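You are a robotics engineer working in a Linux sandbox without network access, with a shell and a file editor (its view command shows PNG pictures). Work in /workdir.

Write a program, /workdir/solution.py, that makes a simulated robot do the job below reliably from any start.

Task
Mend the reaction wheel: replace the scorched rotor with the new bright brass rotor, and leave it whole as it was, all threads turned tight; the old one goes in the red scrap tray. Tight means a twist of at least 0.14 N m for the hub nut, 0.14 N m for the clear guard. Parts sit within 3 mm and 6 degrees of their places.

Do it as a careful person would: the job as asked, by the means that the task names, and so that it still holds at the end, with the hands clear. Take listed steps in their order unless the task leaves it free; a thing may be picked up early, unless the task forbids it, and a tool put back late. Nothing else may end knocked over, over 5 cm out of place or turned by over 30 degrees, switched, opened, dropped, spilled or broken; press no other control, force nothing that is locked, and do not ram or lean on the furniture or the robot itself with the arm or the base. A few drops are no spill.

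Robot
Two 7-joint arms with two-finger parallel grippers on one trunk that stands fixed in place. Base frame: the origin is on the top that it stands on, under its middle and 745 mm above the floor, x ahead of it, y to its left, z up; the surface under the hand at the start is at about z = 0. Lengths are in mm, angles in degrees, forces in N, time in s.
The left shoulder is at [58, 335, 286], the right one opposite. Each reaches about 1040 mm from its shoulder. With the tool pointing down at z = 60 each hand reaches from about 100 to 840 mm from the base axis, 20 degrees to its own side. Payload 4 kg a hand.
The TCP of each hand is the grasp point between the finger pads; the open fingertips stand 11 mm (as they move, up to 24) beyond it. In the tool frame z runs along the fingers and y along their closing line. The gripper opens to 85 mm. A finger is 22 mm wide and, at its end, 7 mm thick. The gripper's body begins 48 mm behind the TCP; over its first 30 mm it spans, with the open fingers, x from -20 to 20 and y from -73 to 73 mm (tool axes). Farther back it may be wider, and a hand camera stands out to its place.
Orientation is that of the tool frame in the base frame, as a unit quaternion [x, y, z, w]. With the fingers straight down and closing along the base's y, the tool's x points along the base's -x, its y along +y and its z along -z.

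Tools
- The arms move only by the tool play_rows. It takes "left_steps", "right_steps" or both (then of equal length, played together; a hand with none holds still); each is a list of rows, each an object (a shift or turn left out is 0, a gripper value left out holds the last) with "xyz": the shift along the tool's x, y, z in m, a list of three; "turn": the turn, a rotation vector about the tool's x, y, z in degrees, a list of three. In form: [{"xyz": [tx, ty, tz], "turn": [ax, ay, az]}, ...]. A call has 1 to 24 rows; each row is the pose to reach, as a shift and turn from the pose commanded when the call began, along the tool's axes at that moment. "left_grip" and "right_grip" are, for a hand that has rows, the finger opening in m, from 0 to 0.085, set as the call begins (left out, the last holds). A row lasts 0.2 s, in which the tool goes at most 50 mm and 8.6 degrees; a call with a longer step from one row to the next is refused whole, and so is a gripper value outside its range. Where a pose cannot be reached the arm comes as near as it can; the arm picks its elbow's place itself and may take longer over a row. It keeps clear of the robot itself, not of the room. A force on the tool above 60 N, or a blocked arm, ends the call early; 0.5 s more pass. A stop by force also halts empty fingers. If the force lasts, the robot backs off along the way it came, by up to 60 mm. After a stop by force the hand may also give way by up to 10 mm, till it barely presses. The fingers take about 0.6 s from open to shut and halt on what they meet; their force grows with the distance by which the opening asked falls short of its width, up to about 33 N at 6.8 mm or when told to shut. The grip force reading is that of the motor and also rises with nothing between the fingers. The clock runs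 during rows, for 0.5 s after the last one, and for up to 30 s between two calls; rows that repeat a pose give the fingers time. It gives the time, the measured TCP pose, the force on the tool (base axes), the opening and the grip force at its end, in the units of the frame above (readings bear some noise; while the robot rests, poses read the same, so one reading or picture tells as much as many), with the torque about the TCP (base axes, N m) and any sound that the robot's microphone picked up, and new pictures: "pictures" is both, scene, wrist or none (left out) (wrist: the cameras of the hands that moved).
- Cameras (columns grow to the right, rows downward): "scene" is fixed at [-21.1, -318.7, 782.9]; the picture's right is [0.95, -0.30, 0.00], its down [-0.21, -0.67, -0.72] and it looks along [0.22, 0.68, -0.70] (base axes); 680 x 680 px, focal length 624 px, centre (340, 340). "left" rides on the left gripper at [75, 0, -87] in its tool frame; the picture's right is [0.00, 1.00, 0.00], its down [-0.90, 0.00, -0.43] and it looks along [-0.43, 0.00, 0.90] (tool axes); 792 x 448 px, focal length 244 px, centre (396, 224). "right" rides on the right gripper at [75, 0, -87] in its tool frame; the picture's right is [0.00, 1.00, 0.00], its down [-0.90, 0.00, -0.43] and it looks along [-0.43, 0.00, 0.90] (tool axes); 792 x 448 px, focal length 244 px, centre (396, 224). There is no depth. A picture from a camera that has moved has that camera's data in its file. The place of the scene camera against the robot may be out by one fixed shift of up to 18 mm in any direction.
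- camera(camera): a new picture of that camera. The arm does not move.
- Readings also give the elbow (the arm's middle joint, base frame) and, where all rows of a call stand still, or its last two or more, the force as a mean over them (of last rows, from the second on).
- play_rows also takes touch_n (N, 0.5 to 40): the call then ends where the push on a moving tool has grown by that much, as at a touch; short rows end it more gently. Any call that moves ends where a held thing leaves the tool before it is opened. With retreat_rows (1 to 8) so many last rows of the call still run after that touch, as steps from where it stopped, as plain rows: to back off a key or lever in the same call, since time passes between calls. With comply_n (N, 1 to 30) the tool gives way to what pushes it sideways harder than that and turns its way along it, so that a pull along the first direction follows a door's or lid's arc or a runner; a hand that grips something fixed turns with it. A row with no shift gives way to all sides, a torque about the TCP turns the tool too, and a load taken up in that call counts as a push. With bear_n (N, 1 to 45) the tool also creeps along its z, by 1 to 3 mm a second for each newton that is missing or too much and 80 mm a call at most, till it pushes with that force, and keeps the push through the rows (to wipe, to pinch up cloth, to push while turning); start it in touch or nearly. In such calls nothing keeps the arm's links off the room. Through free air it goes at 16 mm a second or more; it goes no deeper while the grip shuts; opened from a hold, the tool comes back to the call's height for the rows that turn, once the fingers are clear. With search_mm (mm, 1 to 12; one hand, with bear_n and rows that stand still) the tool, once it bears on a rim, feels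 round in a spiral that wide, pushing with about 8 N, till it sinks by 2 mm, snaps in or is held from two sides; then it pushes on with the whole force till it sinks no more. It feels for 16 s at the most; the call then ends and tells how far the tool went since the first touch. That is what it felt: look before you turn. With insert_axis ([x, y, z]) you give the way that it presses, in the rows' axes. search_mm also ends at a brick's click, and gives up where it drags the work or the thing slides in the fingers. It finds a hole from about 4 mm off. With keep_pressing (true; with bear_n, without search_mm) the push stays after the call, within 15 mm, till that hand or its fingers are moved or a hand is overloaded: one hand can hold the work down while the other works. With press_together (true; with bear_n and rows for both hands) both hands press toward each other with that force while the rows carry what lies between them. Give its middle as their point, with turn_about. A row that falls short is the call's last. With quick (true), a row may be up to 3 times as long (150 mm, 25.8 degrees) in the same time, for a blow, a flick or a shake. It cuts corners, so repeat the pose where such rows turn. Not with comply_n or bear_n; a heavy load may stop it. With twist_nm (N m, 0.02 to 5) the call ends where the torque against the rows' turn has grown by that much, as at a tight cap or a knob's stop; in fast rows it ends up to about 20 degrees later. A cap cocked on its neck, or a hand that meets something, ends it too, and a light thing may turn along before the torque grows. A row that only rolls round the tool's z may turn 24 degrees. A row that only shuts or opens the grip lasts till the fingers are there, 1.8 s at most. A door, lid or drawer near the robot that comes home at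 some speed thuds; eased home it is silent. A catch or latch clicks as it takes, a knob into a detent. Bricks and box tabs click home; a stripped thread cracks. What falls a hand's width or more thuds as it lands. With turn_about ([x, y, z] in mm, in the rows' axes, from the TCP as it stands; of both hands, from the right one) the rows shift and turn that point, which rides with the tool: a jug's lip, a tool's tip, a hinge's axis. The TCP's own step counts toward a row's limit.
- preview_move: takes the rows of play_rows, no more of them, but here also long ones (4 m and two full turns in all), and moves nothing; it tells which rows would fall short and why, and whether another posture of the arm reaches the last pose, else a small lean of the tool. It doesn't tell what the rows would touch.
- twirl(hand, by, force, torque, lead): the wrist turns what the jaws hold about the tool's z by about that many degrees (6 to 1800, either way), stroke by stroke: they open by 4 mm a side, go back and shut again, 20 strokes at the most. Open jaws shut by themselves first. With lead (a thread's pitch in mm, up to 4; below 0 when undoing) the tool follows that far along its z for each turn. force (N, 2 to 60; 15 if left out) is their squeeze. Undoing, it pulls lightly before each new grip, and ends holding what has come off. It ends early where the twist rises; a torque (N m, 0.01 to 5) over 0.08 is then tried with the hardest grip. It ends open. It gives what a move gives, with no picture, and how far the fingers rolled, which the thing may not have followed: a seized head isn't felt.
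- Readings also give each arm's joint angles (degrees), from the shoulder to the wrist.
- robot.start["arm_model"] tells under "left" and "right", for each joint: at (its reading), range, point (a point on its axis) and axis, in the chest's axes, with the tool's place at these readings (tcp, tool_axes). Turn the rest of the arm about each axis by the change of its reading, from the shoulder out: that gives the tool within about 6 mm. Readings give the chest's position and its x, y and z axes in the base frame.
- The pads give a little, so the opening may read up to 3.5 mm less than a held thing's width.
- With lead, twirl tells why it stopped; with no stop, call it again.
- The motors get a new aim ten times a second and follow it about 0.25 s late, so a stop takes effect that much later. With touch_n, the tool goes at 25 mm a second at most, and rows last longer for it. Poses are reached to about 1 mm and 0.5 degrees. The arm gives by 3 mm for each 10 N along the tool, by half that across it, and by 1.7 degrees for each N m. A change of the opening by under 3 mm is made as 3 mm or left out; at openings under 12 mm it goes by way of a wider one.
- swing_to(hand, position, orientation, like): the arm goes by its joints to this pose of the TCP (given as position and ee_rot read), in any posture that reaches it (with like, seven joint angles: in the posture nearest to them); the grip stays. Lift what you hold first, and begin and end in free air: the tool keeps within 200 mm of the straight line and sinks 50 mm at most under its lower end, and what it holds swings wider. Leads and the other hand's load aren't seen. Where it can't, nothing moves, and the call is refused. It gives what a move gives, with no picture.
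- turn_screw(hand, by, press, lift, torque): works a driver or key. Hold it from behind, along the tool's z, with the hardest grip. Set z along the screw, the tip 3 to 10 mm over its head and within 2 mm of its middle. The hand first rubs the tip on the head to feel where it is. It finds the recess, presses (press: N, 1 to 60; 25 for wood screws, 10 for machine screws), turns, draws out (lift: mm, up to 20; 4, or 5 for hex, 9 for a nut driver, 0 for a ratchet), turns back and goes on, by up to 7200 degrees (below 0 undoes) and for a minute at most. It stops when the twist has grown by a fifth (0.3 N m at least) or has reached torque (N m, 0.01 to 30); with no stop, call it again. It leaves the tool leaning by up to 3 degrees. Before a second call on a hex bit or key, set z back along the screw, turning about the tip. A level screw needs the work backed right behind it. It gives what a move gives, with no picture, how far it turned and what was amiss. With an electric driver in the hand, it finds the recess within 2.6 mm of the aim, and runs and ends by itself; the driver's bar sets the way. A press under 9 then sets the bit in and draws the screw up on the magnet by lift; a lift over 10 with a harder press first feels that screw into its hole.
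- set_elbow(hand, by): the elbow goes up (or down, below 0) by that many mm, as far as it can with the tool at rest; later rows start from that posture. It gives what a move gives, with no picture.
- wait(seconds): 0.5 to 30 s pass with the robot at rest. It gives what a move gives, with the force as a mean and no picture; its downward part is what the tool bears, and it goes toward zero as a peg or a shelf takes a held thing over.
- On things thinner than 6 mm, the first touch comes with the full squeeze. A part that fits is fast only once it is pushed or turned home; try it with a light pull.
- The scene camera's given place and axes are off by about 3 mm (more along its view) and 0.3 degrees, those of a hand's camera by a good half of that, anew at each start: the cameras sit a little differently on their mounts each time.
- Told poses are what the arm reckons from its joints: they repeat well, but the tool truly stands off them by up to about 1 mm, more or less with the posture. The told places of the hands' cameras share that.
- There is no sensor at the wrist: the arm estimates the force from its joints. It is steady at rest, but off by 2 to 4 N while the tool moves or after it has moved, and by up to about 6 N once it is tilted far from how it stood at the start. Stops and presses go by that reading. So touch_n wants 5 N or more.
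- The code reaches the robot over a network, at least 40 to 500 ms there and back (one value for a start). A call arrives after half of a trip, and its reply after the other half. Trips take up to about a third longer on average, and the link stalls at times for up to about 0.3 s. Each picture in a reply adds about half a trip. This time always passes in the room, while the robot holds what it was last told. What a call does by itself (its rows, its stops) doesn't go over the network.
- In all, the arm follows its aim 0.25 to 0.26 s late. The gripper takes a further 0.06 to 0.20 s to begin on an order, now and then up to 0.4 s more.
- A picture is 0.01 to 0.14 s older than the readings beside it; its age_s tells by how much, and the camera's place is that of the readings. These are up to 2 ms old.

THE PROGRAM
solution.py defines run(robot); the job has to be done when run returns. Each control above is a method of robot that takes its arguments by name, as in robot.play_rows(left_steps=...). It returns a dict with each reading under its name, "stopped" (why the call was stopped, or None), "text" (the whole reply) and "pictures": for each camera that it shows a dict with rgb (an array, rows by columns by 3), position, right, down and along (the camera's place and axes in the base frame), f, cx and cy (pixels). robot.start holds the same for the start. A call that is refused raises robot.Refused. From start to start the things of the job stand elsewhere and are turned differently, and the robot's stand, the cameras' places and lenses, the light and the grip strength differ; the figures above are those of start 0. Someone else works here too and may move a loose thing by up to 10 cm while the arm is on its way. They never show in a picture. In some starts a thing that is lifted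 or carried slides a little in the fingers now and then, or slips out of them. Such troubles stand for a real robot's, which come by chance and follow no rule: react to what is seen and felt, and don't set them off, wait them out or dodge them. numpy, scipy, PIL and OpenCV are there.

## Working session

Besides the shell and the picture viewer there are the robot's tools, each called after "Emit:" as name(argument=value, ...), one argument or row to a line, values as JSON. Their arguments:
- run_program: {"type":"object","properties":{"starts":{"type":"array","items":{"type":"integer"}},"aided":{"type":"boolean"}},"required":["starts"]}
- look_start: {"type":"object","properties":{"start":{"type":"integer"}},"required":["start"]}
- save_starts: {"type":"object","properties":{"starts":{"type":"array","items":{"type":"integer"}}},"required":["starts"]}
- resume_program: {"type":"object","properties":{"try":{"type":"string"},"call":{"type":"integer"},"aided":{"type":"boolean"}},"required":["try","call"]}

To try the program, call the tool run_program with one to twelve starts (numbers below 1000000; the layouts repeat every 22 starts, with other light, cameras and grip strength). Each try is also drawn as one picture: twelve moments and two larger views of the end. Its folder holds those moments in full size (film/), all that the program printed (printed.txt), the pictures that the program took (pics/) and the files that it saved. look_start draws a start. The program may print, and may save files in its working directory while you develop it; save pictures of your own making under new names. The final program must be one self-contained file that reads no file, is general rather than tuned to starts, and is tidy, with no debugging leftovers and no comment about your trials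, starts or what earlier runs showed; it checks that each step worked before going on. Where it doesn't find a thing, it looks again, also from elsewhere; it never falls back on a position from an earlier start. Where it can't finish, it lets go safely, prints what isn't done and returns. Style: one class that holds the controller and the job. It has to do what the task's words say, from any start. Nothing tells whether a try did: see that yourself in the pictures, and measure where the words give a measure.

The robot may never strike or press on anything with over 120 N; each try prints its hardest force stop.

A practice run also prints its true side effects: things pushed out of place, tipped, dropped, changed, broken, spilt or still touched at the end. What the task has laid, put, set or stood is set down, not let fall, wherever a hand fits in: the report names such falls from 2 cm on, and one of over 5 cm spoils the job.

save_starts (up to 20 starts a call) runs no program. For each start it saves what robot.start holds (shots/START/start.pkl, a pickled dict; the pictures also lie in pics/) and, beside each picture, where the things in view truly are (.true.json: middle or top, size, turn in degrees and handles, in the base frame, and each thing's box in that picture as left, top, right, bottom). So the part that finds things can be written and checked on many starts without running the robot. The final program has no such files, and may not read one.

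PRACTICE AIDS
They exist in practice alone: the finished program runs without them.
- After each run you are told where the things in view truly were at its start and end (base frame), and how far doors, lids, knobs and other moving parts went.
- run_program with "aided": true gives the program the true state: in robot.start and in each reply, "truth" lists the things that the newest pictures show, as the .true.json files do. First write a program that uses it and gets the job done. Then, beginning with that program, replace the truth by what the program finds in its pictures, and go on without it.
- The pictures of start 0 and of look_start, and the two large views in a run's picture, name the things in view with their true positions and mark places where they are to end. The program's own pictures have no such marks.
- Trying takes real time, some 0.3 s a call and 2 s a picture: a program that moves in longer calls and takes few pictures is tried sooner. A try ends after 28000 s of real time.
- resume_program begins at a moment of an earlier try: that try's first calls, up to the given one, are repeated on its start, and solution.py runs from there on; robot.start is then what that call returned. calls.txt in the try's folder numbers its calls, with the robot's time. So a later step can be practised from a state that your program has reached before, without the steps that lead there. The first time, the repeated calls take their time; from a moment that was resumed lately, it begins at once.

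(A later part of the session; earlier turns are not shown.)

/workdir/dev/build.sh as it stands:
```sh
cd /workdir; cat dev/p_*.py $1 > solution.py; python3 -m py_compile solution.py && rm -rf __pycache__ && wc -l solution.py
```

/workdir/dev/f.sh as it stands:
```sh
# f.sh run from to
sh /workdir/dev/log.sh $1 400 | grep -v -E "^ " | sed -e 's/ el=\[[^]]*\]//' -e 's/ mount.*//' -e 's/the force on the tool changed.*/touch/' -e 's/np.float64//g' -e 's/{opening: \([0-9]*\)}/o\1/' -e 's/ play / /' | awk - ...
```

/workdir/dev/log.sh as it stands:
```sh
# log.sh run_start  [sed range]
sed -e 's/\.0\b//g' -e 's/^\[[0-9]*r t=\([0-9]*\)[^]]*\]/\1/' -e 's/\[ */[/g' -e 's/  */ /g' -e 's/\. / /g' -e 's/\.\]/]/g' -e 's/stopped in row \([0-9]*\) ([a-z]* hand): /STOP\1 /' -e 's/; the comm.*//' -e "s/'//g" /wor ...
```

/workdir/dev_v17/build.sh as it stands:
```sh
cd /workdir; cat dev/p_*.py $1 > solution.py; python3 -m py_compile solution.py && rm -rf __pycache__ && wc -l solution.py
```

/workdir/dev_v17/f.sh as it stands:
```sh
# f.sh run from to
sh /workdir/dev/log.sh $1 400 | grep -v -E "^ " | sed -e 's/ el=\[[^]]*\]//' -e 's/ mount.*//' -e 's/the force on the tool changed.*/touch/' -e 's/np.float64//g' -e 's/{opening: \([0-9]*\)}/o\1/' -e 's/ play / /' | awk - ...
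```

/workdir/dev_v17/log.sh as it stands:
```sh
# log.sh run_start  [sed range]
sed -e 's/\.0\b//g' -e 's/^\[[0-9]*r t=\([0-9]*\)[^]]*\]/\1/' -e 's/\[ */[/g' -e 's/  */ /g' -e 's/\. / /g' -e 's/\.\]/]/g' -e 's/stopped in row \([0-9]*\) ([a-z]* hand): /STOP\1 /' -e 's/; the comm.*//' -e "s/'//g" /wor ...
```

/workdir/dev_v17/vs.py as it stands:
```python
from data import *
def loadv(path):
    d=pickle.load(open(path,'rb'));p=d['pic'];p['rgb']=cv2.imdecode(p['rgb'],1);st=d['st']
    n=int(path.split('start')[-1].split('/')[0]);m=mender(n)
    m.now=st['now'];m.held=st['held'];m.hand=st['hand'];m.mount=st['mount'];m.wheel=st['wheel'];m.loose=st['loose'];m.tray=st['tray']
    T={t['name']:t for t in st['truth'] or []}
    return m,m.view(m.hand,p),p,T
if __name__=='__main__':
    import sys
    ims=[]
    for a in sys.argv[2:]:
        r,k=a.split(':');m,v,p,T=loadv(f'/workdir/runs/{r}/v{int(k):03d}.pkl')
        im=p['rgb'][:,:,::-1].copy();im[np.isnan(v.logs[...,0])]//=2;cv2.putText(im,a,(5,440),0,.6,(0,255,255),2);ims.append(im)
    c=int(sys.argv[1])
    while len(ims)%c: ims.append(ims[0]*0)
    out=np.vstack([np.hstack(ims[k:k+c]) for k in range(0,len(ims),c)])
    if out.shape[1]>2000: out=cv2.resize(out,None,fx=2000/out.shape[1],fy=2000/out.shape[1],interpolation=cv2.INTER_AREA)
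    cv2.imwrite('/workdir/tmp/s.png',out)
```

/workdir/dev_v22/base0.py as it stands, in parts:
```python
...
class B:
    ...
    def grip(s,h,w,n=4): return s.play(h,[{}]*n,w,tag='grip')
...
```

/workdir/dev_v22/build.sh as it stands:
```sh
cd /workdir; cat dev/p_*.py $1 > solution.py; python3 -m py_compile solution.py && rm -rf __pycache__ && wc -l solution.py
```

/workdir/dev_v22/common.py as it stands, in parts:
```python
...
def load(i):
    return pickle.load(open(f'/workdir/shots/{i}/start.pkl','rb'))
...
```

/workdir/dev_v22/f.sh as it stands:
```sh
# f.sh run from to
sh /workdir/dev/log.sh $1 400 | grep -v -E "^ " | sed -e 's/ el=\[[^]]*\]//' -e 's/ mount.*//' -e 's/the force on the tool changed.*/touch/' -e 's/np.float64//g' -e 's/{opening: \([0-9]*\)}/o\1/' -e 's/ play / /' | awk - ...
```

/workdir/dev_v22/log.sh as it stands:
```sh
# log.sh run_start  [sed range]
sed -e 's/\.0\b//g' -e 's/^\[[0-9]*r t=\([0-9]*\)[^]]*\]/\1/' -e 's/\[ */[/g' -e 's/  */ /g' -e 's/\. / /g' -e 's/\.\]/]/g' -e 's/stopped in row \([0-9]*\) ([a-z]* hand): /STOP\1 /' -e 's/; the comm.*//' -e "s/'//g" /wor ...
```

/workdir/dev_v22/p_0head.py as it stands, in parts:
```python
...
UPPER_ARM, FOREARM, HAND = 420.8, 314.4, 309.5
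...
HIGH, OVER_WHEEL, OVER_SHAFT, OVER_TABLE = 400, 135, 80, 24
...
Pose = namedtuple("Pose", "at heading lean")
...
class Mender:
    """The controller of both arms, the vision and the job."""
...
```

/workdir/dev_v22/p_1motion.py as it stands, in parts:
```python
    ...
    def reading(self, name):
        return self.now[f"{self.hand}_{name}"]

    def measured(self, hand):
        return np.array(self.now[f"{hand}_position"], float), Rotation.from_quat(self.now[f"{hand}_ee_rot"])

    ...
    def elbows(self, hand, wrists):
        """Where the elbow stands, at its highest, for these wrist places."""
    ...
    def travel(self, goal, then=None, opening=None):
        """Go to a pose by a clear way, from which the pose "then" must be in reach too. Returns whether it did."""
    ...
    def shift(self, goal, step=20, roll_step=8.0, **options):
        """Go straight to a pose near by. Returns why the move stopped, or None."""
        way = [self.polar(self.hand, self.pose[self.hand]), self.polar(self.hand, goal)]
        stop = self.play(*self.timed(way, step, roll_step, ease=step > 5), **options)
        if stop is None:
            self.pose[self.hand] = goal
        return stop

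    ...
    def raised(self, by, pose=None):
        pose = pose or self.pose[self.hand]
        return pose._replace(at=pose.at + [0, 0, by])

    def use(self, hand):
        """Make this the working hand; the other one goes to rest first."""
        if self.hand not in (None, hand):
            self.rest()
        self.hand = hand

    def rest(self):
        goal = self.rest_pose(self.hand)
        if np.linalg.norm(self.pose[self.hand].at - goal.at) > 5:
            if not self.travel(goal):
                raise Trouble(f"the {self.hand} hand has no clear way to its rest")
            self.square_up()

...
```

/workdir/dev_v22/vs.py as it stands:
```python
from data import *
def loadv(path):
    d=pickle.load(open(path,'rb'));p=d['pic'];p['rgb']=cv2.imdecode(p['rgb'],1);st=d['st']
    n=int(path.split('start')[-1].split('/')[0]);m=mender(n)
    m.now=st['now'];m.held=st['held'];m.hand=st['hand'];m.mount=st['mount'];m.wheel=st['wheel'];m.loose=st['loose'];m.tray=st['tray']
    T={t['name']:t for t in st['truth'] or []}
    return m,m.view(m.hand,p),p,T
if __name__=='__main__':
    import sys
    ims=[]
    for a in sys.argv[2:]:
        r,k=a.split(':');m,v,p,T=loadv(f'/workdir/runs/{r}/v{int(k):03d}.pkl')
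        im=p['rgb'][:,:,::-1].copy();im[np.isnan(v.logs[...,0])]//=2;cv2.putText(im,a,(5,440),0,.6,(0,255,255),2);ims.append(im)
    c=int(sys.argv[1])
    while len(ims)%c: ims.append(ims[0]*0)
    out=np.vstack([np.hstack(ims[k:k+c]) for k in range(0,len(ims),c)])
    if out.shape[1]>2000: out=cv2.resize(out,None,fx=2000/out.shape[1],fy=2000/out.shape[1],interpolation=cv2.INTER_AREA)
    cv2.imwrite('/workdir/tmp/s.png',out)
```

```bash
cd /workdir; sh dev/f.sh 022_start122 515 560 190 | head -40; cat > /tmp/j.py <<'E'
import pickle,sys,glob
for f in sorted(glob.glob('/workdir/runs/022_start122/v0*.pkl'))[:60]:
    d=pickle.load(open(f,'rb')); n=d['st']['now']; h=d['st']['hand']
    if 490<n['time']<600: print(f[-8:],n['time'],h,n[h+'_position'],n[h+'_joint angles'],n[h+'_elbow'])
E
python3 /tmp/j.py; python3 - <<'E'
import pickle
d=pickle.load(open('/workdir/shots/12/start.pkl','rb'))
print(d['arm_model']['left']['range'])
E
```

```text
515 27 o85 l p=[109.2 99.4 81.2] h=-52 F=[-2 1.3 -1.3] Tz=-0.22 w=85.3 
515 > see_part scorched rotor [155.1 39.4 0 ] .
515 snap 25 wheel [274, 302, 34] y-99 | brass rotor [66, 172, 8] y22 | disc [76, 104, 6] y-51 | nut [-37, 183, 6] y-146 | guard [172, 184, 43] y-168 | scorched rotor [155, 41, 8] y-121
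515 < outline (array([155.1, 42.2, 0 ]), (0.94))
515 < outline (array([75.7, 163.4, 0 ]), (0.32))
515 < see_part [155.1 42.2 0 ]
515 < sight_part .
515 > take scorched rotor [155.1 42.2 0 ] -51.9 0
519 7 o70 l p=[154.6 42 59.2] h=-52 F=[-2.1 -0.2 -0.3] Tz=0.05 w=70.4 
520 1 l p=[155 42.1 43.9] h=-52 F=[-2.2 1.3 0.6] Tz=-0.07 w=70.4 
523 9 {touch_n: 8} l p=[154.5 41.7 21.5] h=-52 F=[-1.7 0.2 0.2] Tz=0 w=70.4 
524 1 l p=[154.5 41.6 21.7] h=-52 F=[-1.6 0.2 0.3] Tz=0 w=70.4 
525 1 l p=[154.5 41.6 21.7] h=-52 F=[-1.7 0.2 0.2] Tz=0 w=70.4 
526 1 l p=[155.6 41.3 21.9] h=-52 F=[-1.7 0.2 0.4] Tz=0 w=70.4 
528 2 o0 l p=[155.4 41.8 21.9] h=-52 F=[-1.5 0.1 0.9] Tz=-0.05 w=55.2 
530 6 l p=[154.8 41.6 45.9] h=-52 F=[-2.5 0.3 -3.5] Tz=0.06 w=55.2 
530 < fetch True
530 > sight_tray ([276 574.7 25.6],109,0)
530 > hover [276.1 574.5 39.7] ([276 574.7 25.6],109,0) (40, 70)
540 31 l p=[300.4 503.2 66.3] h=109 F=[-0.9 0.6 -3.5] Tz=0.04 w=54.5 
540 snap 26 wheel [274, 302, 34] y-99 | brass rotor [66, 172, 8] y22 | disc [76, 104, 6] y-51 | nut [-37, 183, 6] y-146 | guard [172, 184, 43] y-168 | scorched rotor [300, 504, 52] y34
540 > find_tray  [276.1 574.5 39.7] 130
540 < find_tray ((0.11), array([276.1, 575.1, 37.1]))
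540 < sight_tray .
540 > set_down [276.1 575.1 4 ] 108.55 0 36 8
540 not reachable [48.7 327 25.6 59.9 0 ]
540 > detours [35.9 296 65.6 72.7 0 ] [48.7 327 61.6 59.9 0 ]
540 < detours .
540 < set_down False
540 > sight_tray ([276 575.6 25.6],99,0)
540 > hover [276.1 575.1 37.1] ([276 575.6 25.6],99,0) (40, 70)
549 2 l p=[287.9 500.4 66.1] h=99 F=[-1 -0.7 -3.3] Tz=0.14 w=54.5 
549 snap 27 wheel [274, 302, 34] y-99 | brass rotor [66, 172, 8] y22 | disc [76, 104, 6] y-51 | nut [-37, 183, 6] y-146 | guard [172, 184, 43] y-168 | scorched rotor [288, 502, 52] y24
549 > find_tray  [276.1 575.1 37.1] 130
549 < find_tray ((0.12), array([276.1, 572.4, 39.7]))
549 < sight_tray .
549 > set_down [276.1 572.4 4 ] 98.62 0 36 8
549 not reachable [48.4 325.1 25.6 50.3 0 ]
549 > detours [37 284.4 65.6 61.7 0 ] [48.4 325.1 61.6 50.3 0 ]
549 < detours .
v025.pkl 515.5 left [109.2, 99.4, 81.2] [-51.5, -41.3, -98.8, 140.8, -58.6, 50.0, 48.7] [-125.2, 117.0, 598.0]
v026.pkl 540.0 left [300.4, 503.2, 66.3] [-167.8, -53.8, -97.8, 131.2, -64.8, 61.9, 1.3] [393.1, 245.0, 528.9]
v027.pkl 549.9 left [287.9, 500.4, 66.1] [-168.6, -51.6, -98.7, 133.6, -64.6, 59.0, 13.4] [384.1, 252.0, 541.9]
v028.pkl 559.8 left [300.0, 501.2, 65.3] [-167.4, -53.9, -97.8, 131.7, -65.2, 61.7, 1.9] [393.0, 243.1, 529.2]
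v029.pkl 569.7 left [299.9, 502.9, 65.1] [-167.9, -53.9, -97.9, 131.4, -65.2, 61.8, 2.1] [393.1, 246.0, 528.9]
v030.pkl 579.3 left [287.5, 500.7, 66.4] [-168.7, -51.7, -98.6, 133.4, -64.5, 59.3, 13.3] [385.1, 251.9, 540.8]
v031.pkl 591.5 left [294.3, 426.5, 45.4] [-159.2, -44.8, -110.5, 140.1, -68.0, 45.2, 78.9] [335.9, 210.1, 579.9]
[[-175.0, 175.0], [-126.0, 126.0], [-175.0, 175.0], [2.0, 145.0], [-175.0, 175.0], [-117.0, 117.0], [-175.0, 175.0]]
```

```bash
cd /workdir; cat > dev/el.py <<'E'
import pickle,sys,glob,numpy as np
sys.path.insert(0,'/workdir')
from solution import *
class R: pass
for run in sorted(glob.glob(f'/workdir/runs/{sys.argv[1]}_start*')):
    out=[]
    for f in sorted(glob.glob(run+'/v*.pkl')):
        d=pickle.load(open(f,'rb')); n=d['st']['now']; h=d['st']['hand']
        out.append(f"{h[0]}{n[h+'_joint angles'][2]:.0f}")
    print(run[-8:], ' '.join(out[:60]))
E
python3 dev/el.py 022
```

```text
start110 r-4 l35 l16 l6 r-19 r-24 r-10 r-10 r-16 r31 r23 r59 r61 r58 r63 r60 r68 r75 r74 r74 r77 r74 r28 r31 r27 r29 r16 r16 r17 r-5 r-4 r-4 r-4 r-4 r-5 r8 r-21 r-24 r-27 r-31 r-43 r-55 r-44 r-33 r-40 r-46
start112 l-14 r22 r0 r15 l-36 l-20 l-50 l-50 l-40 l-38 l-37 l-75 l-57 l-46 l-32 l-32 l-33 l-34 l-36 l-51 l-41 l-52 l-41 l-50 r-41 r-17 r-21 r-18 l-20 l-5 l-27 l-3 l-22 l-1 l-20 l-2 l-1 l-2 l-2 l-2 l8 l6 l23 l2 l2 l2 l11
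start114 r-2 l27 l3 l12 r-25 r-44 r-4 r-4 r-14 r15 r47 r16 r40 r47 r35 r14 r14 r13 r12 r14 r14 r36 r36 r24 r37 r36 r36 r35 r28 r26 r34 r28 r28 r1 r39 r-49 r-54 r-59 r-65 r-82 r-104 r-95 r-72 r-78 r-87
start115 r-2 l32 l11 l9 l-56 l-36 l-78 l-78 l-61 l-42 l-52 l-64 l-96 l-79 l-66 l-72 l-76 l-81 l-86 l-115 l-114 l-95 l-85 l-63 r-20 r-2 r-2 r-2 r-40 r-16 l-49 l-49 r-22 r-18 l-48 l-55 l-134 l-119 r-33 r-7 l-52 l-70 l-81 l-16 l-14 l-13 l-12 l19 l4 l2 l-25 l32 l43
start118 r-0 l38 l25 l6 r-16 r-27 r-4 r-4 r-10 r20 r27 r54 r54 r50 r54 r45 r51 r57 r73 r78 r85 r21 r23 r24 r25 r32 l-84 l-99 l-97 l-100 r-27 r-26 r-25 r-14 r-8 r-14 r-20 r-38 r-12 r-34 r-37 r-42 r-46 r-60 r-64 r-68 r-52 r-57 r-63
start119 l-13 r-62 r-38 r-1 l-40 l-20 l-60 l-60 l-44 l-48 l-63 l-81 l-87 l-73 l-55 l-74 l-94 l-84 l-89 l-96 l-103 l-92 l-103 l-95 l-99 l-97 l-96 l-98 l-94 l-99 l-101 l-99 l-103 l35 l36 l36 l35 l60 l92 l105 l50 l73 l31 l100 l115 l35 l57 l16 l83 l14 l-13 l42 l50 l73
start122 r1 l32 l13 l10 r-16 r-28 r-1 r-1 r-8 r26 r30 r56 r61 r54 r45 r50 r59 r64 r70 r10 r10 r-11 r11 r2 l-99 l-98 l-99 l-98 l-98 l-99 l-110 l-102 l-97 l-98 l-96 l-97 l-109 l-101 l-96 l-95 l-96 l-95 l-95 l-106 l-99 l-94 l-104 l-97 l-105 l-97 l-93 l-93 l-94 l-93 l-103 l-96 l-92 l-92 l-91 l-91
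start123 l14 r62 r36 r9 r-11 r-68 l9 l16
start127 r-0 l53 l34 l10 l-49 l-29 l-71 l-71 l-52 l-33 l-50 l-68 l-95 l-78 l-85 l-65 l-71 l-75 l-80 l-85 l-85 l-102 l-92 l-100 l-83 r-14 r-5 r-6 r-5 l-64 l-38 l5 l19 l2 l18 l8 l7 l11 l-15 l21 l19 l30 l0 l3 l4 l6 l6 l38 l25 l40 l6 l30 l38
start128 r-1 l16 l3 l13 r-18 r-35 r0 r0 r-9 r43 r50 r75 r68 r60 r45 r51 r58 r65 r72 r33 r40 r13 r40 r41 l-27 l-39 l-47 l-41 r-32 r-13 r-14 r-8 r-11 r-12 r-30 r7 r20 l-38 l-10 l-64 r6 r6 r20 r7 r-10 r12 r20 r7 r9 r10 r17 r10 r26 r-35 r-41 r-46 r-52 r-71 r-82 r-67
start130 r-5 l20 l6 l14 r-36 r-53 r-19 r-19 r-28 r18 r18 r29 r42 r32 r16 r14 r14 r14 r17 r31 r4 r22 r-10 r-11 r1 r-0 r-0 r-3 r11 r-4 r11 r3 r10 r35 r-26 r-30 r-35 r-40 r-62 r-91 r-65 r-42 r-45 r-54
```

```bash
cd /workdir; sh dev/log.sh 022_start122 300 | awk '$1>=380 && $1<=545' | grep " play " | sed -e 's/ F=.* el=/ el=/' -e 's/the force on.*//' | cut -c1-110 | awk 'NR%2==0' | head -60
```

```text
382 play 2 {opening: 37} r p=[272.7 302.9 91.5] h=153 el=[55 73 402] 
387 play 2 {opening: 0} r p=[272.5 303.1 91.9] h=2 el=[50 80 377] 
392 play 2 r p=[272.2 302.9 93.6] h=153 el=[56 75 401] 
395 play 3 r p=[272.3 302.5 104.7] h=152 el=[56 73 406] 
409 play 6 r p=[-36 183.3 49.6] h=101 el=[-7 -37 580] 
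413 play 11 {touch_n: 6} r p=[-36.5 183 25.4] h=101 el=[-5 -26 568] STOP11 
417 play 6 r p=[-36 182.9 56.1] h=101 el=[0 -38 584] 
425 play 1 {opening: 36} r p=[273 302.5 107 ] h=77 el=[162 18 497] 
427 play 1 r p=[272.6 302.8 91.7] h=77 el=[162 23 490] 
430 play 1 r p=[273.3 303.2 74 ] h=77 el=[163 27 484] 
433 play 2 {opening: 0} r p=[273 303.2 74.1] h=77 el=[163 27 484] 
445 play 26 r p=[142 70 51.1] h=153 el=[148 -99 627] 
451 play 1 r p=[75.4 104.2 47.5] h=108 el=[69 -72 617] 
456 play 2 {opening: 36} r p=[75.6 104.1 28 ] h=108 el=[71 -58 606] 
462 play 11 {opening: 85} r p=[273.3 301.9 136.3] h=77 el=[160 15 504] 
467 play 1 r p=[273.6 303 73 ] h=77 el=[163 27 482] 
469 play 1 r p=[273.8 303 74.5] h=77 el=[163 27 484] 
473 play 1 r p=[273.5 302.6 51.9] h=77 el=[163 30 474] 
479 play 13 r p=[273.9 302.3 101.1] h=77 el=[163 21 493] 
492 play 8 r p=[155.9 40.1 45.4] h=56 el=[82 -90 631] 
496 play 11 {touch_n: 6} r p=[155.2 39.6 21.7] h=55 el=[88 -73 617] STOP11 
500 play 6 r p=[155.3 40.6 56.9] h=55 el=[79 -100 638] 
515 play 27 {opening: 85} l p=[109.2 99.4 81.2] h=-52 el=[-125 117 598] 
520 play 1 l p=[155 42.1 43.9] h=-52 el=[-49 63 593] 
524 play 1 l p=[154.5 41.6 21.7] h=-52 el=[-33 47 582] 
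526 play 1 l p=[155.6 41.3 21.9] h=-52 el=[-33 47 582] 
530 play 6 l p=[154.8 41.6 45.9] h=-52 el=[-44 66 596] 
```

```bash
cd /workdir
cat > dev/probe5.py <<'E'

def run(robot):
    d = Mender(robot)
    np.set_printoptions(precision=1, suppress=True, linewidth=200)
    def show(tag):
        at, turn = d.measured(d.hand)
        model = d.elbows(d.hand, (at - HAND * turn.apply([0, 0, 1]))[None])[0]
        print(tag, d.now['time'], at, turn.as_euler('ZXY', degrees=True), d.reading('joint angles'), d.reading('elbow'), model, d.now['stopped'], d.reading('wrist_force'), d.reading('wrist_torque'))
        return model[2] - d.reading('elbow')[2]
    for hand in (d.near, d.far):
        d.hand = hand
        d.shift(d.raised(HIGH - d.pose[hand].at[2]), 40)
    d.rest()
    d.use(d.near)
    d.rest()
    for at, heading in (((170, 100, 150), -52), ((300, 503, 150), 109), ((400, 100, 200), 20), ((170, 100, 150), -52)):
        print(d.travel(Pose(np.array(at, float), heading, 0)))
        by = show('before')
        d.now = robot.set_elbow(hand=d.hand, by=float(by))
        by = show('after ')
        print([l for l in d.now['text'].split('\n') if not l.startswith(('time', 'left_', 'right_', 'chest'))])
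        d.now = robot.set_elbow(hand=d.hand, by=100.0)
        show('more  ')
        print([l for l in d.now['text'].split('\n') if not l.startswith(('time', 'left_', 'right_', 'chest'))])
        d.grip(85); show('rows  ')
E
sh dev/build.sh dev/probe5.py; python3 - <<'E'
import sys; sys.path.insert(0,'/workdir/dev')
import json
print([ (t['name'],t.get('centre')) for t in json.load(open('/workdir/shots/12/pics/000_scene.true.json'))] if False else '')
E
ls shots/12 shots/12/pics; cat shots/12/pics/*scene.true.json | head -c 1500
```

```text
1448 solution.py

shots/12:
pics
start.pkl

shots/12/pics:
000_left.json
000_left.png
000_left.true.json
000_right.json
000_right.png
000_right.true.json
000_scene.json
000_scene.png
000_scene.true.json
{"time_s": 0.0, "things": [{"name": "wheel motor base", "centre": [265.0, 308.0, 34.0], "size": [120.0, 120.0, 68.0], "yaw": -102.0, "tilt": 0, "foot_top_z": [0.0, 68.0], "box": [367, 345, 443, 416]}, {"name": "bright brass rotor", "centre": [66.0, 172.0, 8.0], "size": [56.0, 56.0, 16.0], "yaw": 22.0, "tilt": 0, "foot_top_z": [0.0, 16.0], "box": [422, 472, 466, 514]}, {"name": "encoder disc", "centre": [265.0, 308.0, 52.0], "size": [36.0, 36.0, 13.0], "yaw": -102.0, "tilt": 0, "foot_top_z": [46.0, 59.0], "box": [383, 353, 406, 366]}, {"name": "hub nut", "centre": [265.0, 308.0, 65.0], "size": [24.0, 24.0, 12.0], "yaw": -102.0, "tilt": 0, "foot_top_z": [59.0, 71.0], "box": [387, 347, 403, 357]}, {"name": "clear guard", "centre": [265.0, 308.0, 55.0], "size": [90.0, 90.0, 86.0], "yaw": -102.0, "tilt": 0, "foot_top_z": [12.0, 98.0], "box": [367, 326, 424, 394]}, {"name": "scorched rotor", "centre": [265.0, 308.0, 38.0], "size": [56.0, 56.0, 16.0], "yaw": -102.0, "tilt": 0, "foot_top_z": [30.0, 46.0], "box": [376, 349, 412, 378]}, {"name":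 "scrap", "top": [276.0, 576.0, 4.0], "size": [124.0, 94.0], "yaw": -140.0}, {"name": "leaflet", "centre": [472.0, 185.0, 133.0], "size": [420.0, 193.0, 265.0], "yaw": -139.0, "tilt": 0, "foot_top_z": [0.0, 265.0], "box": [399, 145, 639, 417]}, {"name": "red scrap tray", "centre": [276.0, 576.0, 15.0], "size": [130.0, 100.0, 30.0], "yaw": -140.0, "tilt": 0, "foot_top_z": [0.0, 30.0], "box": [217, 304, 286, 365]}]}
```

```bash
cd /workdir; python3 - <<'E'
s=open('dev/probe5.py').read()
s=s.replace("    d = Mender(robot)\n","    d = Mender(robot); d.leaflet=np.array([408,259,-139.]); d.wheel=np.array([265,308,-102.])\n").replace("((400, 100, 200), 20)","((170, 160, 200), 20)")
open('dev/probe5.py','w').write(s)
E
sh dev/build.sh dev/probe5.py
```

```text
1448 solution.py
```

Emit:
run_program(
  starts=[12],
  aided=true,
)

```text
start 12: the program ran to its end; ended at 45 s after 27 calls; force stops 0; side effects: none; picture: runs/023_start12/film.png
truly, at the start (base frame, mm): wheel motor base middle [265.0, 308.0, 34.0], turned -102.0 degrees; bright brass rotor middle [66.0, 172.0, 8.0], turned 22.0 degrees; encoder disc middle [265.0, 308.0, 52.0], turned -102.0 degrees; hub nut middle [265.0, 308.0, 65.0], turned -102.0 degrees; clear guard middle [265.0, 308.0, 55.0], turned -102.0 degrees; scorched rotor middle [265.0, 308.0, 38.0], turned -102.0 degrees; scrap top [276.0, 576.0, 4.0], turned -140.0 degrees; leaflet middle [472.0, 185.0, 133.0], turned -139.0 degrees; red scrap tray middle [276.0, 576.0, 15.0], turned -140.0 degrees
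truly, at the end (base frame, mm): wheel motor base middle [265.0, 308.0, 34.0], turned -102.0 degrees; bright brass rotor middle [66.0, 172.0, 8.0], turned 22.0 degrees; encoder disc middle [265.0, 308.0, 52.0], turned -102.0 degrees; hub nut middle [265.0, 308.0, 65.0], turned -102.0 degrees; clear guard middle [265.0, 308.0, 55.0], turned -102.0 degrees; scorched rotor middle [265.0, 308.0, 38.0], turned -102.0 degrees; scrap top [276.0, 576.0, 4.0], turned -140.0 degrees; leaflet middle [472.0, 185.0, 133.0], turned -139.0 degrees; bronze filter middle [-35.0, -184.0, 22.0], turned -135.0 degrees; window sash middle [379.0, -474.0, 720.0], turned to 0.0 degrees (shut 0.0, open 80.0)
truly, parts that move: window sash turns from 0 (shut) to 80 (open) degrees: 0 at the start, 0 to 0 on the way, 0 at the end
.9] [ 83.2 281.1 703.1] None [1.7, 0.1, -2.1] [-0.01, 0.18, -0.1]
True
before 28.4 [300.5 503.4 148.3] [-70.9  -0.3 179.6] [-34.2, 12.8, 2.5, 126.5, -1.2, 41.1, -71.6] [134.0, 387.1, 696.0] [135.6 385.1 696.1] None [0.8, -0.8, -1.0] [0.05, -0.04, -0.06]
after  29.4 [300.6 502.7 148.4] [-71.   -0.2 179.9] [-34.0, 12.6, 2.5, 126.7, -1.1, 41.0, -71.8] [133.0, 385.9, 696.1] [135.  384.  696.3] None [0.8, -1.0, -0.9] [0.1, -0.06, -0.06]
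[]
more   30.3 [300.7 502.7 148.4] [-71.   -0.2 179.9] [-34.0, 12.6, 2.5, 126.6, -1.1, 41.0, -71.8] [133.9, 386.0, 696.1] [135.  384.1 696.3] None [0.8, -1.1, -0.9] [0.1, -0.06, -0.06]
['left hand out of reach, approached as far as the arm can: row 1']
rows   31.4 [300.6 502.7 148.4] [-71.   -0.2 179.9] [-34.0, 12.6, 2.5, 126.6, -1.1, 41.0, -71.8] [133.9, 386.0, 696.1] [135.  384.  696.3] None [0.8, -1.0, -0.9] [0.1, -0.06, -0.06]
True
before 35.6 [169.4 159.7 199.9] [-160.2   -0.2 -180. ] [15.0, -6.4, -37.1, 133.2, -4.8, 52.2, -68.9] [12.9, 350.0, 704.2] [ 36.9 366.3 704.4] None [1.9, -0.4, -0.6] [0.09, 0.13, -0.17]
after  36.5 [169.9 159.6 199.7] [-160.    -0.3  179.8] [14.9, -6.2, -37.0, 133.2, -4.9, 52.2, -68.7] [13.9, 349.1, 704.0] [ 37.2 365.2 704.5] None [1.8, -0.5, -0.5] [0.1, 0.11, -0.14]
[]
more   37.4 [169.9 159.7 199.8] [-160.    -0.3  179.8] [14.9, -6.2, -37.0, 133.2, -4.9, 52.2, -68.7] [13.9, 349.1, 704.0] [ 37.1 365.4 704.5] None [1.8, -0.6, -0.5] [0.11, 0.11, -0.14]
['left hand out of reach, approached as far as the arm can: row 1']
rows   38.5 [169.9 159.6 199.8] [-160.    -0.3  179.8] [14.9, -6.2, -37.0, 133.2, -4.9, 52.2, -68.7] [13.9, 349.1, 704.0] [ 37.1 365.3 704.5] None [1.8, -0.6, -0.5] [0.11, 0.11, -0.14]
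True
before 42.2 [170.6  99.4 150.3] [127.8   0.2 179.6] [22.5, 12.8, -47.5, 131.5, 14.1, 41.0, -28.0] [145.1, 303.1, 696.9] [ 85.4 277.9 702.6] None [-0.1, -1.1, -0.1] [0.15, -0.1, -0.06]
after  43.3 [170.6  99.5 150.4] [127.9   0.2 179.7] [25.0, 12.1, -44.4, 131.6, 12.6, 40.7, -26.4] [139.0, 300.8, 698.1] [ 85.1 278.4 702.7] None [-0.1, -0.8, -0.1] [0.09, -0.07, -0.05]
[]
more   44.2 [170.6  99.5 150.4] [127.9   0.3 179.7] [25.0, 12.1, -44.4, 131.6, 12.6, 40.6, -26.4] [139.0, 300.8, 698.1] [ 85.  278.8 702.7] None [-0.1, -0.8, -0.1] [0.1, -0.08, -0.06]
['left hand out of reach, approached as far as the arm can: row 1']
rows   45.3 [170.6  99.5 150.4] [127.9   0.3 179.7] [25.0, 12.1, -44.4, 131.6, 12.6, 40.6, -26.4] [139.0, 300.8, 698.1] [ 85.  278.8 702.7] None [-0.2, -0.8, -0.1] [0.09, -0.09, -0.06]
```

```bash
cd /workdir; cut -c1-210 runs/023_start12/printed.txt | head -8
```

```text
True
before 19.5 [168.6 100.4 150.6] [ 128.    -0.1 -179.9] [24.4, 11.8, -45.7, 132.1, 13.2, 40.3, -27.8] [138.1, 303.1, 698.9] [ 83.1 281.1 703.1] None [1.6, 0.2, -2.2] [-0.01, 0.17, -0.1]
after  20.4 [169.1 100.4 150.7] [ 128.2   -0.1 -179.9] [24.2, 11.8, -45.7, 132.1, 13.1, 40.3, -27.5] [137.0, 302.8, 698.9] [ 83.2 281.1 703.1] None [1.6, 0.2, -2.1] [-0.02, 0.16, -0.1]
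[]
more   21.4 [169.1 100.4 150.6] [ 128.2   -0.1 -179.9] [24.2, 11.8, -45.7, 132.1, 13.1, 40.3, -27.5] [137.9, 302.6, 698.9] [ 83.2 281.  703.1] None [1.7, 0.2, -2.2] [-0.02, 0.18, -0.11]
['left hand out of reach, approached as far as the arm can: row 1']
rows   22.4 [169.1 100.4 150.7] [ 128.2   -0.1 -179.9] [24.2, 11.8, -45.7, 132.1, 13.1, 40.3, -27.5] [137.9, 302.6, 698.9] [ 83.2 281.1 703.1] None [1.7, 0.1, -2.1] [-0.01, 0.18, -0.1]
True
```

```bash
cd /workdir; python3 - <<'E'
s=open('dev/probe5.py').read()
i=s.index("    for at, heading in"); s=s[:i]+'''    def lift():
        by = show('before')
        d.now = robot.set_elbow(hand=d.hand, by=float(by))
        by = show('after ')
        print([l for l in d.now['text'].split('\\n') if not l.startswith(('time', 'left_', 'right_', 'chest'))])
        d.grip(85); show('rows  ')
    d.travel(Pose(np.array([109, 99, 81.]), -52, 0)); show('a')
    d.travel(Pose(np.array([155, 42, 46.]), -52, 0)); show('b')
    d.travel(Pose(np.array([300, 503, 66.]), 109, 0)); lift()
    d.travel(Pose(np.array([109, 99, 81.]), -52, 0)); lift()
    d.use(d.far)
    d.travel(Pose(np.array([265, 308, 140.]), 77, 0)); show('c')
    d.shift(Pose(np.array([265, 308, 140.]), 2, 0)); show('d')
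    d.shift(Pose(np.array([265, 308, 140.]), 150, 0)); lift()
'''
open('dev/probe5.py','w').write(s)
E
sh dev/build.sh dev/probe5.py
```

```text
1452 solution.py
```

Emit:
run_program(
  starts=[12],
  aided=true,
)

```text
start 12: the program ran to its end; ended at 64 s after 29 calls; force stops 0; side effects: none; picture: runs/024_start12/film.png
truly, at the start (base frame, mm): wheel motor base middle [265.0, 308.0, 34.0], turned -102.0 degrees; bright brass rotor middle [66.0, 172.0, 8.0], turned 22.0 degrees; encoder disc middle [265.0, 308.0, 52.0], turned -102.0 degrees; hub nut middle [265.0, 308.0, 65.0], turned -102.0 degrees; clear guard middle [265.0, 308.0, 55.0], turned -102.0 degrees; scorched rotor middle [265.0, 308.0, 38.0], turned -102.0 degrees; scrap top [276.0, 576.0, 4.0], turned -140.0 degrees; leaflet middle [472.0, 185.0, 133.0], turned -139.0 degrees; red scrap tray middle [276.0, 576.0, 15.0], turned -140.0 degrees
truly, at the end (base frame, mm): wheel motor base middle [265.0, 308.0, 34.0], turned -102.0 degrees; bright brass rotor middle [66.0, 172.0, 8.0], turned 22.0 degrees; encoder disc middle [265.0, 308.0, 52.0], turned -102.0 degrees; hub nut middle [265.0, 308.0, 65.0], turned -102.0 degrees; clear guard middle [265.0, 308.0, 55.0], turned -102.0 degrees; scorched rotor middle [265.0, 308.0, 38.0], turned -102.0 degrees; scrap top [276.0, 576.0, 4.0], turned -140.0 degrees; leaflet middle [472.0, 185.0, 133.0], turned -139.0 degrees; red scrap tray middle [276.0, 576.0, 15.0], turned -140.0 degrees
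truly, parts that move: window sash turns from 0 (shut) to 80 (open) degrees: 0 at the start, 0 to 0 on the way, 0 at the end
a 19.5 [108.2  98.6  80.8] [128.2  -0.2 179.8] [51.1, 21.9, -33.5, 141.2, 30.8, 23.6, -59.6] [160.8, 215.1, 677.9] [ 86.5 202.3 685.8] None [1.1, 0.3, -1.4] [-0.04, 0.06, -0.07]
b 22.2 [154.7  42.   45.9] [127.9   0.3 179.9] [50.9, 32.4, -27.0, 131.9, 37.6, 23.0, -57.5] [205.0, 160.8, 642.9] [124.9 136.5 653.8] None [0.6, -0.3, -0.1] [0.07, -0.11, 0.04]
before 29.6 [300.7 502.6  65.6] [-71.   0. 180.] [-35.0, 25.1, 1.1, 133.0, -1.3, 22.0, -71.7] [203.0, 437.0, 667.0] [205.3 434.2 666.8] None [0.9, -1.0, -1.6] [-0.01, -0.06, 0.01]
after  30.6 [300.6 502.3  66.2] [ -71.     0.1 -179.9] [-35.0, 25.0, 1.1, 133.0, -1.3, 21.9, -71.7] [201.9, 436.0, 667.0] [204.5 433.4 667.3] None [0.8, -1.3, -1.6] [0.02, -0.07, 0.01]
[]
rows   31.6 [300.6 502.3  66.1] [ -71.     0.1 -179.9] [-35.0, 25.0, 1.1, 133.0, -1.3, 21.9, -71.7] [201.9, 436.0, 667.0] [204.6 433.5 667.2] None [0.7, -1.2, -1.6] [0.01, -0.08, 0.01]
before 39.1 [107.6  99.3  80.9] [128.   -0.1 179.9] [51.8, 21.6, -32.8, 141.3, 30.3, 23.3, -59.0] [159.0, 215.1, 677.9] [ 86.  203.2 686.2] None [-0.4, -0.5, 0.5] [0.02, -0.3, 0.0]
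after  40.4 [108.4  98.9  81.1] [128.   -0.1 179.9] [56.7, 20.4, -26.4, 141.4, 24.6, 22.1, -52.8] [143.9, 213.1, 680.8] [ 86.3 203.3 686.2] None [1.5, 0.3, 0.5] [-0.16, 0.05, 0.03]
[]
rows   41.4 [108.4  99.   81.1] [128.   -0.1 179.9] [56.7, 20.4, -26.4, 141.4, 24.7, 22.1, -52.8] [143.9, 213.1, 680.8] [ 86.3 203.3 686.2] None [1.6, 0.3, 0.4] [-0.16, 0.04, 0.03]
c 53.4 [264.4 307.4 137.8] [-102.9    0.1  179.8] [67.7, 60.0, -15.1, 40.5, 13.4, 80.8, -0.5] [202.9, 4.0, 496.9] [169.9  13.9 502.2] None [3.0, -0.1, 0.6] [0.17, 0.4, -0.12]
d 56.4 [265.1 307.6 139.9] [-177.9    0.1  179.8] [71.5, 59.1, -1.6, 40.6, 1.3, 80.5, -70.6] [180.0, 11.0, 502.1] [171.   13.4 502.4] None [0.6, -0.8, 0.2] [0.23, 0.06, -0.15]
before 61.2 [264.5 307.6 140.2] [-29.9  -0.1 179.9] [64.0, 61.6, -28.6, 40.1, 25.2, 82.5, 68.0] [227.0, -1.1, 489.0] [169.7  13.3 503.2] None [0.8, -0.5, 0.1] [0.29, 0.08, -0.17]
after  62.6 [264.2 307.6 140.1] [-30.   -0.1 179.9] [67.9, 59.8, -14.5, 40.4, 12.7, 80.9, 72.7] [202.2, 3.9, 499.0] [169.6  13.3 503.3] None [0.2, -0.2, 0.8] [0.15, 0.01, -0.23]
[]
rows   63.6 [264.2 307.6 140.2] [-30.   -0.1 179.9] [67.9, 59.8, -14.5, 40.4, 12.8, 80.9, 72.7] [202.2, 3.9, 499.0] [169.5  13.2 503.3] None [0.2, -0.2, 0.7] [0.15, 0.0, -0.24]
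```

```bash
cd /workdir; cat > dev/el.py <<'E'
import pickle,sys,glob,numpy as np
sys.path.insert(0,'/workdir')
from solution import *
class R: start=pickle.load(open('/workdir/shots/12/start.pkl','rb'))
m=Mender(R)
for run in sorted(glob.glob(f'/workdir/runs/{sys.argv[1]}_start*')):
    out=[]
    for f in sorted(glob.glob(run+'/v*.pkl')):
        d=pickle.load(open(f,'rb')); n=d['st']['now']; h=d['st']['hand']; m.now=n
        at,turn=m.measured(h); e=m.elbows(h,(at-HAND*turn.apply([0,0,1]))[None])[0]
        q=n[h+'_joint angles']; lean=(e-m.shoulder[h])[:2]@(at-m.shoulder[h])[:2]
        out.append(f"{h[0]}{np.linalg.norm(e-n[h+'_elbow'])/10:.0f}"+('!' if lean*q[1]<0 else ''))
    print(run[-3:], ' '.join(out[:60]))
E
python3 dev/el.py 022; sh dev/log.sh 022_start122 300 | awk '$1>=499 && $1<=516' | cut -c1-150
```

```text
110 r1 l5 l6 l1 r2 r3 r2 r2 r3 r3 r2 r13 r6 r7 r8 r8 r9 r10 r9 r10 r8 r10 r8 r3 r8 r3 r4 r4 r4 r2 r1 r2 r1 r2 r1 r1 r4 r4 r5 r5 r7 r12 r5 r5 r6 r6
112 l5 r3 r1 r1 l11 l6 l16 l16 l13 l12 l12 l16 l18 l15 l10 l11 l11 l11 l12 l19 l13 l19 l12 l18 r11 r5 r3 r5 l7 l2 l8 l1 l7 l1 l7 l1 l1 l1 l1 l1 l2 l1 l5 l0 l0 l0 l2
114 r0 l3 l1 l1 r8 r14 r2 r2 r5 r4 r14 r4 r4 r13 r10 r3 r4 r3 r3 r3 r3 r11 r10 r6 r10 r10 r9 r9 r7 r7 r6 r7 r7 r0 r11 r16 r18 r21 r23 r31 r33 r32 r25 r28 r32
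115 r0 l4 l5 l1 l10 l5 l20 l20 l15 l9 l11 l22 l33 l28 l19 l22 l25 l28 l31 l42 l46 l42 l24 l23 r6 r1 r1 r1 r13 r6 l12 l12 r7 r7 l12 l13 l9! l13! r11 r3 l13 l19 l28 l3 l3 l3 l3 l3 l0 l0 l5 l4 l7
118 r0 l4 l11 l1 r3 r5 r1 r1 r3 r3 r5 r16 r9 r9 r10 r8 r10 r11 r14 r15 r14 r6 r3 r7 r4 r9 l34! l28! l23! l26! r9 r9 r8 r3 r3 r3 r6 r8 r3 r7 r8 r9 r10 r12 r20 r11 r10 r11 r12
119 l4 r9 r22 r1 l9 l4 l15 l15 l11 l12 l18 l21 l30 l26 l17 l26 l39 l32 l35 l43 l41 l40 l41 l37 l36 l37 l41 l40 l39 l41 l41 l41 l44 l8 l8 l8 l8 l16 l10! l13! l10 l18 l5 l4! l9! l6 l11 l2 l4 l1 l3 l9 l11 l21
122 r1 l3 l5 l1 r4 r6 r1 r1 r2 r5 r6 r16 r11 r11 r9 r11 r12 r14 r15 r2 r1 r4 r2 r0 l25! l30! l29! l30! l30! l29! l23! l24! l31! l30! l31! l31! l24! l24! l31! l32! l31! l32! l32! l25! l26! l32! l27! l27! l26! l27! l33! l33! l32! l33! l28! l27! l33! l33! l34! l34!
123 l6 r7 r22 r1 r0 r11 l0 l7
127 r0 l5 l18 l1 l8 l4 l15 l15 l11 l6 l10 l23 l32 l27 l31 l19 l22 l24 l27 l30 l37 l37 l36 l36 l36 r3 r2 r2 r2 l24 l13 l1 l2 l0 l2 l1 l1 l1 l4 l6 l4 l4 l0 l0 l0 l0 l1 l7 l6 l1 l0 l4 l5
128 r0 l0 l1 l1 r5 r10 r0 r1 r3 r11 r13 r22 r18 r17 r12 r14 r16 r18 r20 r9 r10 r4 r10 r12 l7 l12 l12 l12 r10 r5 r5 r3 r3 r4 r9 r1 r9 l26 l1 l1! r1 r1 r6 r1 r3 r3 r6 r1 r2 r2 r4 r2 r6 r10 r12 r13 r15 r21 r26 r17
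130 r1 l0 l3 l1 r11 r16 r6 r6 r8 r4 r4 r7 r11 r9 r4 r3 r4 r3 r4 r8 r1 r5 r4 r3 r1 r1 r1 r1 r3 r2 r3 r0 r2 r10 r8 r10 r11 r13 r20 r33 r19 r13 r14 r17
500 play 6 r p=[155.3 40.6 56.9] h=55 F=[-0.5 0.9 0.5] Tz=-0.17 w=70.4 el=[79 -100 638] 
500 < set_down True
500 > fetch scorched rotor left 0
504 play 13 r p=[231.6 -249.2 400.1] h=0 F=[-0.8 -1.6 0.6] Tz=-0.05 w=70.4 el=[18 -477 678] 
507 > sight_part scorched rotor ([155.1 39.4 21.6],-52,0)
507 > hover [155.1 39.4 0 ] ([155.1 39.4 21.6],-52,0)
515 play 27 {opening: 85} l p=[109.2 99.4 81.2] h=-52 F=[-2 1.3 -1.3] Tz=-0.22 w=85.3 el=[-125 117 598] 
515 < hover True
515 > see_part scorched rotor [155.1 39.4 0 ] .
515 snap 25 wheel [274, 302, 34] y-99 | brass rotor [66, 172, 8] y22 | disc [76, 104, 6] y-51 | nut [-37, 183, 6] y-146 | guard [172, 184, 43] y-168 |
515 > outline  (28, 0, 16) [151.1 43.4 0 ]
515 < outline (array([155.1, 42.2, 0 ]), np.float64(0.94))
515 > outline  (28, 0, 16) [79.1 159.4 0 ]
515 < outline (array([75.7, 163.4, 0 ]), np.float64(0.32))
515 < see_part [155.1 42.2 0 ]
515 < sight_part .
515 > take scorched rotor [155.1 42.2 0 ] -51.9 0
```

```bash
cd /workdir; python3 dev/vs.py 2 022_start123:1 022_start123:2 022_start123:3 022_start123:4 022_start123:5 022_start123:6 022_start123:7 022_start123:8; cat dev/t25.py; cat dev/t24.py; sh dev/log.sh 022_start123 250 | grep -v " play " | head -14
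```

```text
from data import *
import sys
def sview(m,p):
    m.mount['scene']=np.zeros(6)
    return View('scene',np.array(p['position'],float),np.stack([p[a] for a in('right','down','along')],1),p['f'],np.array([p['cx'],p['cy']])-.5,np.log(p['rgb'].astype(np.float32)+12))
if __name__=='__main__':
  for d in RUNS:
    n,P,T=get(d);m=mender(n);o=[]
    for p in (m.robot.start['pictures']['scene'],P['scene']['pic']):
        s,pl=m.find_wheel([sview(m,p)],TABLE_MIDDLE,TABLE_REACH);o+=[round(float(s),2),int(np.linalg.norm(pl[:2]-T['wheel'][:2]))]
    views=[view(m,P,k) for k in P if k.startswith(('up_','back_')) or k=='rest']
    s,pl=m.find_wheel(views,TABLE_MIDDLE,TABLE_REACH)
    print(n,o,np.array(p['position']).round(),round(float(s),2),int(np.linalg.norm(pl[:2]-T['wheel'][:2])))
from vs import *
import sys
r=sys.argv[1];V=[]
for k in range(1,int(sys.argv[2])+1):
    m,v,p,T=loadv(f'/workdir/runs/{r}/v{k:03d}.pkl');V.append(v)
n=int(r.split('start')[1]);t=truth(n%22)['wheel motor base'];w=np.array([*t['centre'][:2],t['yaw']])
for k in (4,6,8):
    if k<=len(V): print(k,m.find_wheel(V[:k],TABLE_MIDDLE,TABLE_REACH),m.find_wheel(V[:k],w,10))
for v in V: print(m.find_wheel([v],w,10))
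0 > survey
9 snap 1 wheel [6, -141, 34] y87 | brass rotor [212, -161, 8] y-111 | disc [6, -141, 52] y87 | nut [6, -141, 65] y87 | guard [6, -141, 55] y87 | scorched rotor [6, -141, 38] y87
9 snap 2 wheel [6, -141, 34] y87 | brass rotor [212, -161, 8] y-111 | disc [6, -141, 52] y87 | nut [6, -141, 65] y87 | guard [6, -141, 55] y87 | scorched rotor [6, -141, 38] y87
16 snap 3 wheel [6, -141, 34] y87 | brass rotor [212, -161, 8] y-111 | disc [6, -141, 52] y87 | nut [6, -141, 65] y87 | guard [6, -141, 55] y87 | scorched rotor [6, -141, 38] y87
26 snap 4 wheel [6, -141, 34] y87 | brass rotor [212, -161, 8] y-111 | disc [6, -141, 52] y87 | nut [6, -141, 65] y87 | guard [6, -141, 55] y87 | scorched rotor [6, -141, 38] y87
26 > find_tray  (100, 0) 680
26 < find_tray (np.float64(0.96), array([232.6, -354.6, 96 ]))
30 snap 5 wheel [6, -141, 34] y87 | brass rotor [212, -161, 8] y-111 | disc [6, -141, 52] y87 | nut [6, -141, 65] y87 | guard [6, -141, 55] y87 | scorched rotor [6, -141, 38] y87
34 snap 6 wheel [6, -141, 34] y87 | brass rotor [212, -161, 8] y-111 | disc [6, -141, 52] y87 | nut [6, -141, 65] y87 | guard [6, -141, 55] y87 | scorched rotor [6, -141, 38] y87
34 > find_tray  (100, 0) 680
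34 < find_tray (np.float64(1.56), array([232 , -354.6, 96 ]))
44 snap 7 wheel [6, -141, 34] y87 | brass rotor [212, -161, 8] y-111 | disc [6, -141, 52] y87 | nut [6, -141, 65] y87 | guard [6, -141, 55] y87 | scorched rotor [6, -141, 38] y87
47 snap 8 wheel [6, -141, 34] y87 | brass rotor [212, -161, 8] y-111 | disc [6, -141, 52] y87 | nut [6, -141, 65] y87 | guard [6, -141, 55] y87 | scorched rotor [6, -141, 38] y87
47 > find_tray  (100, 0) 680
```

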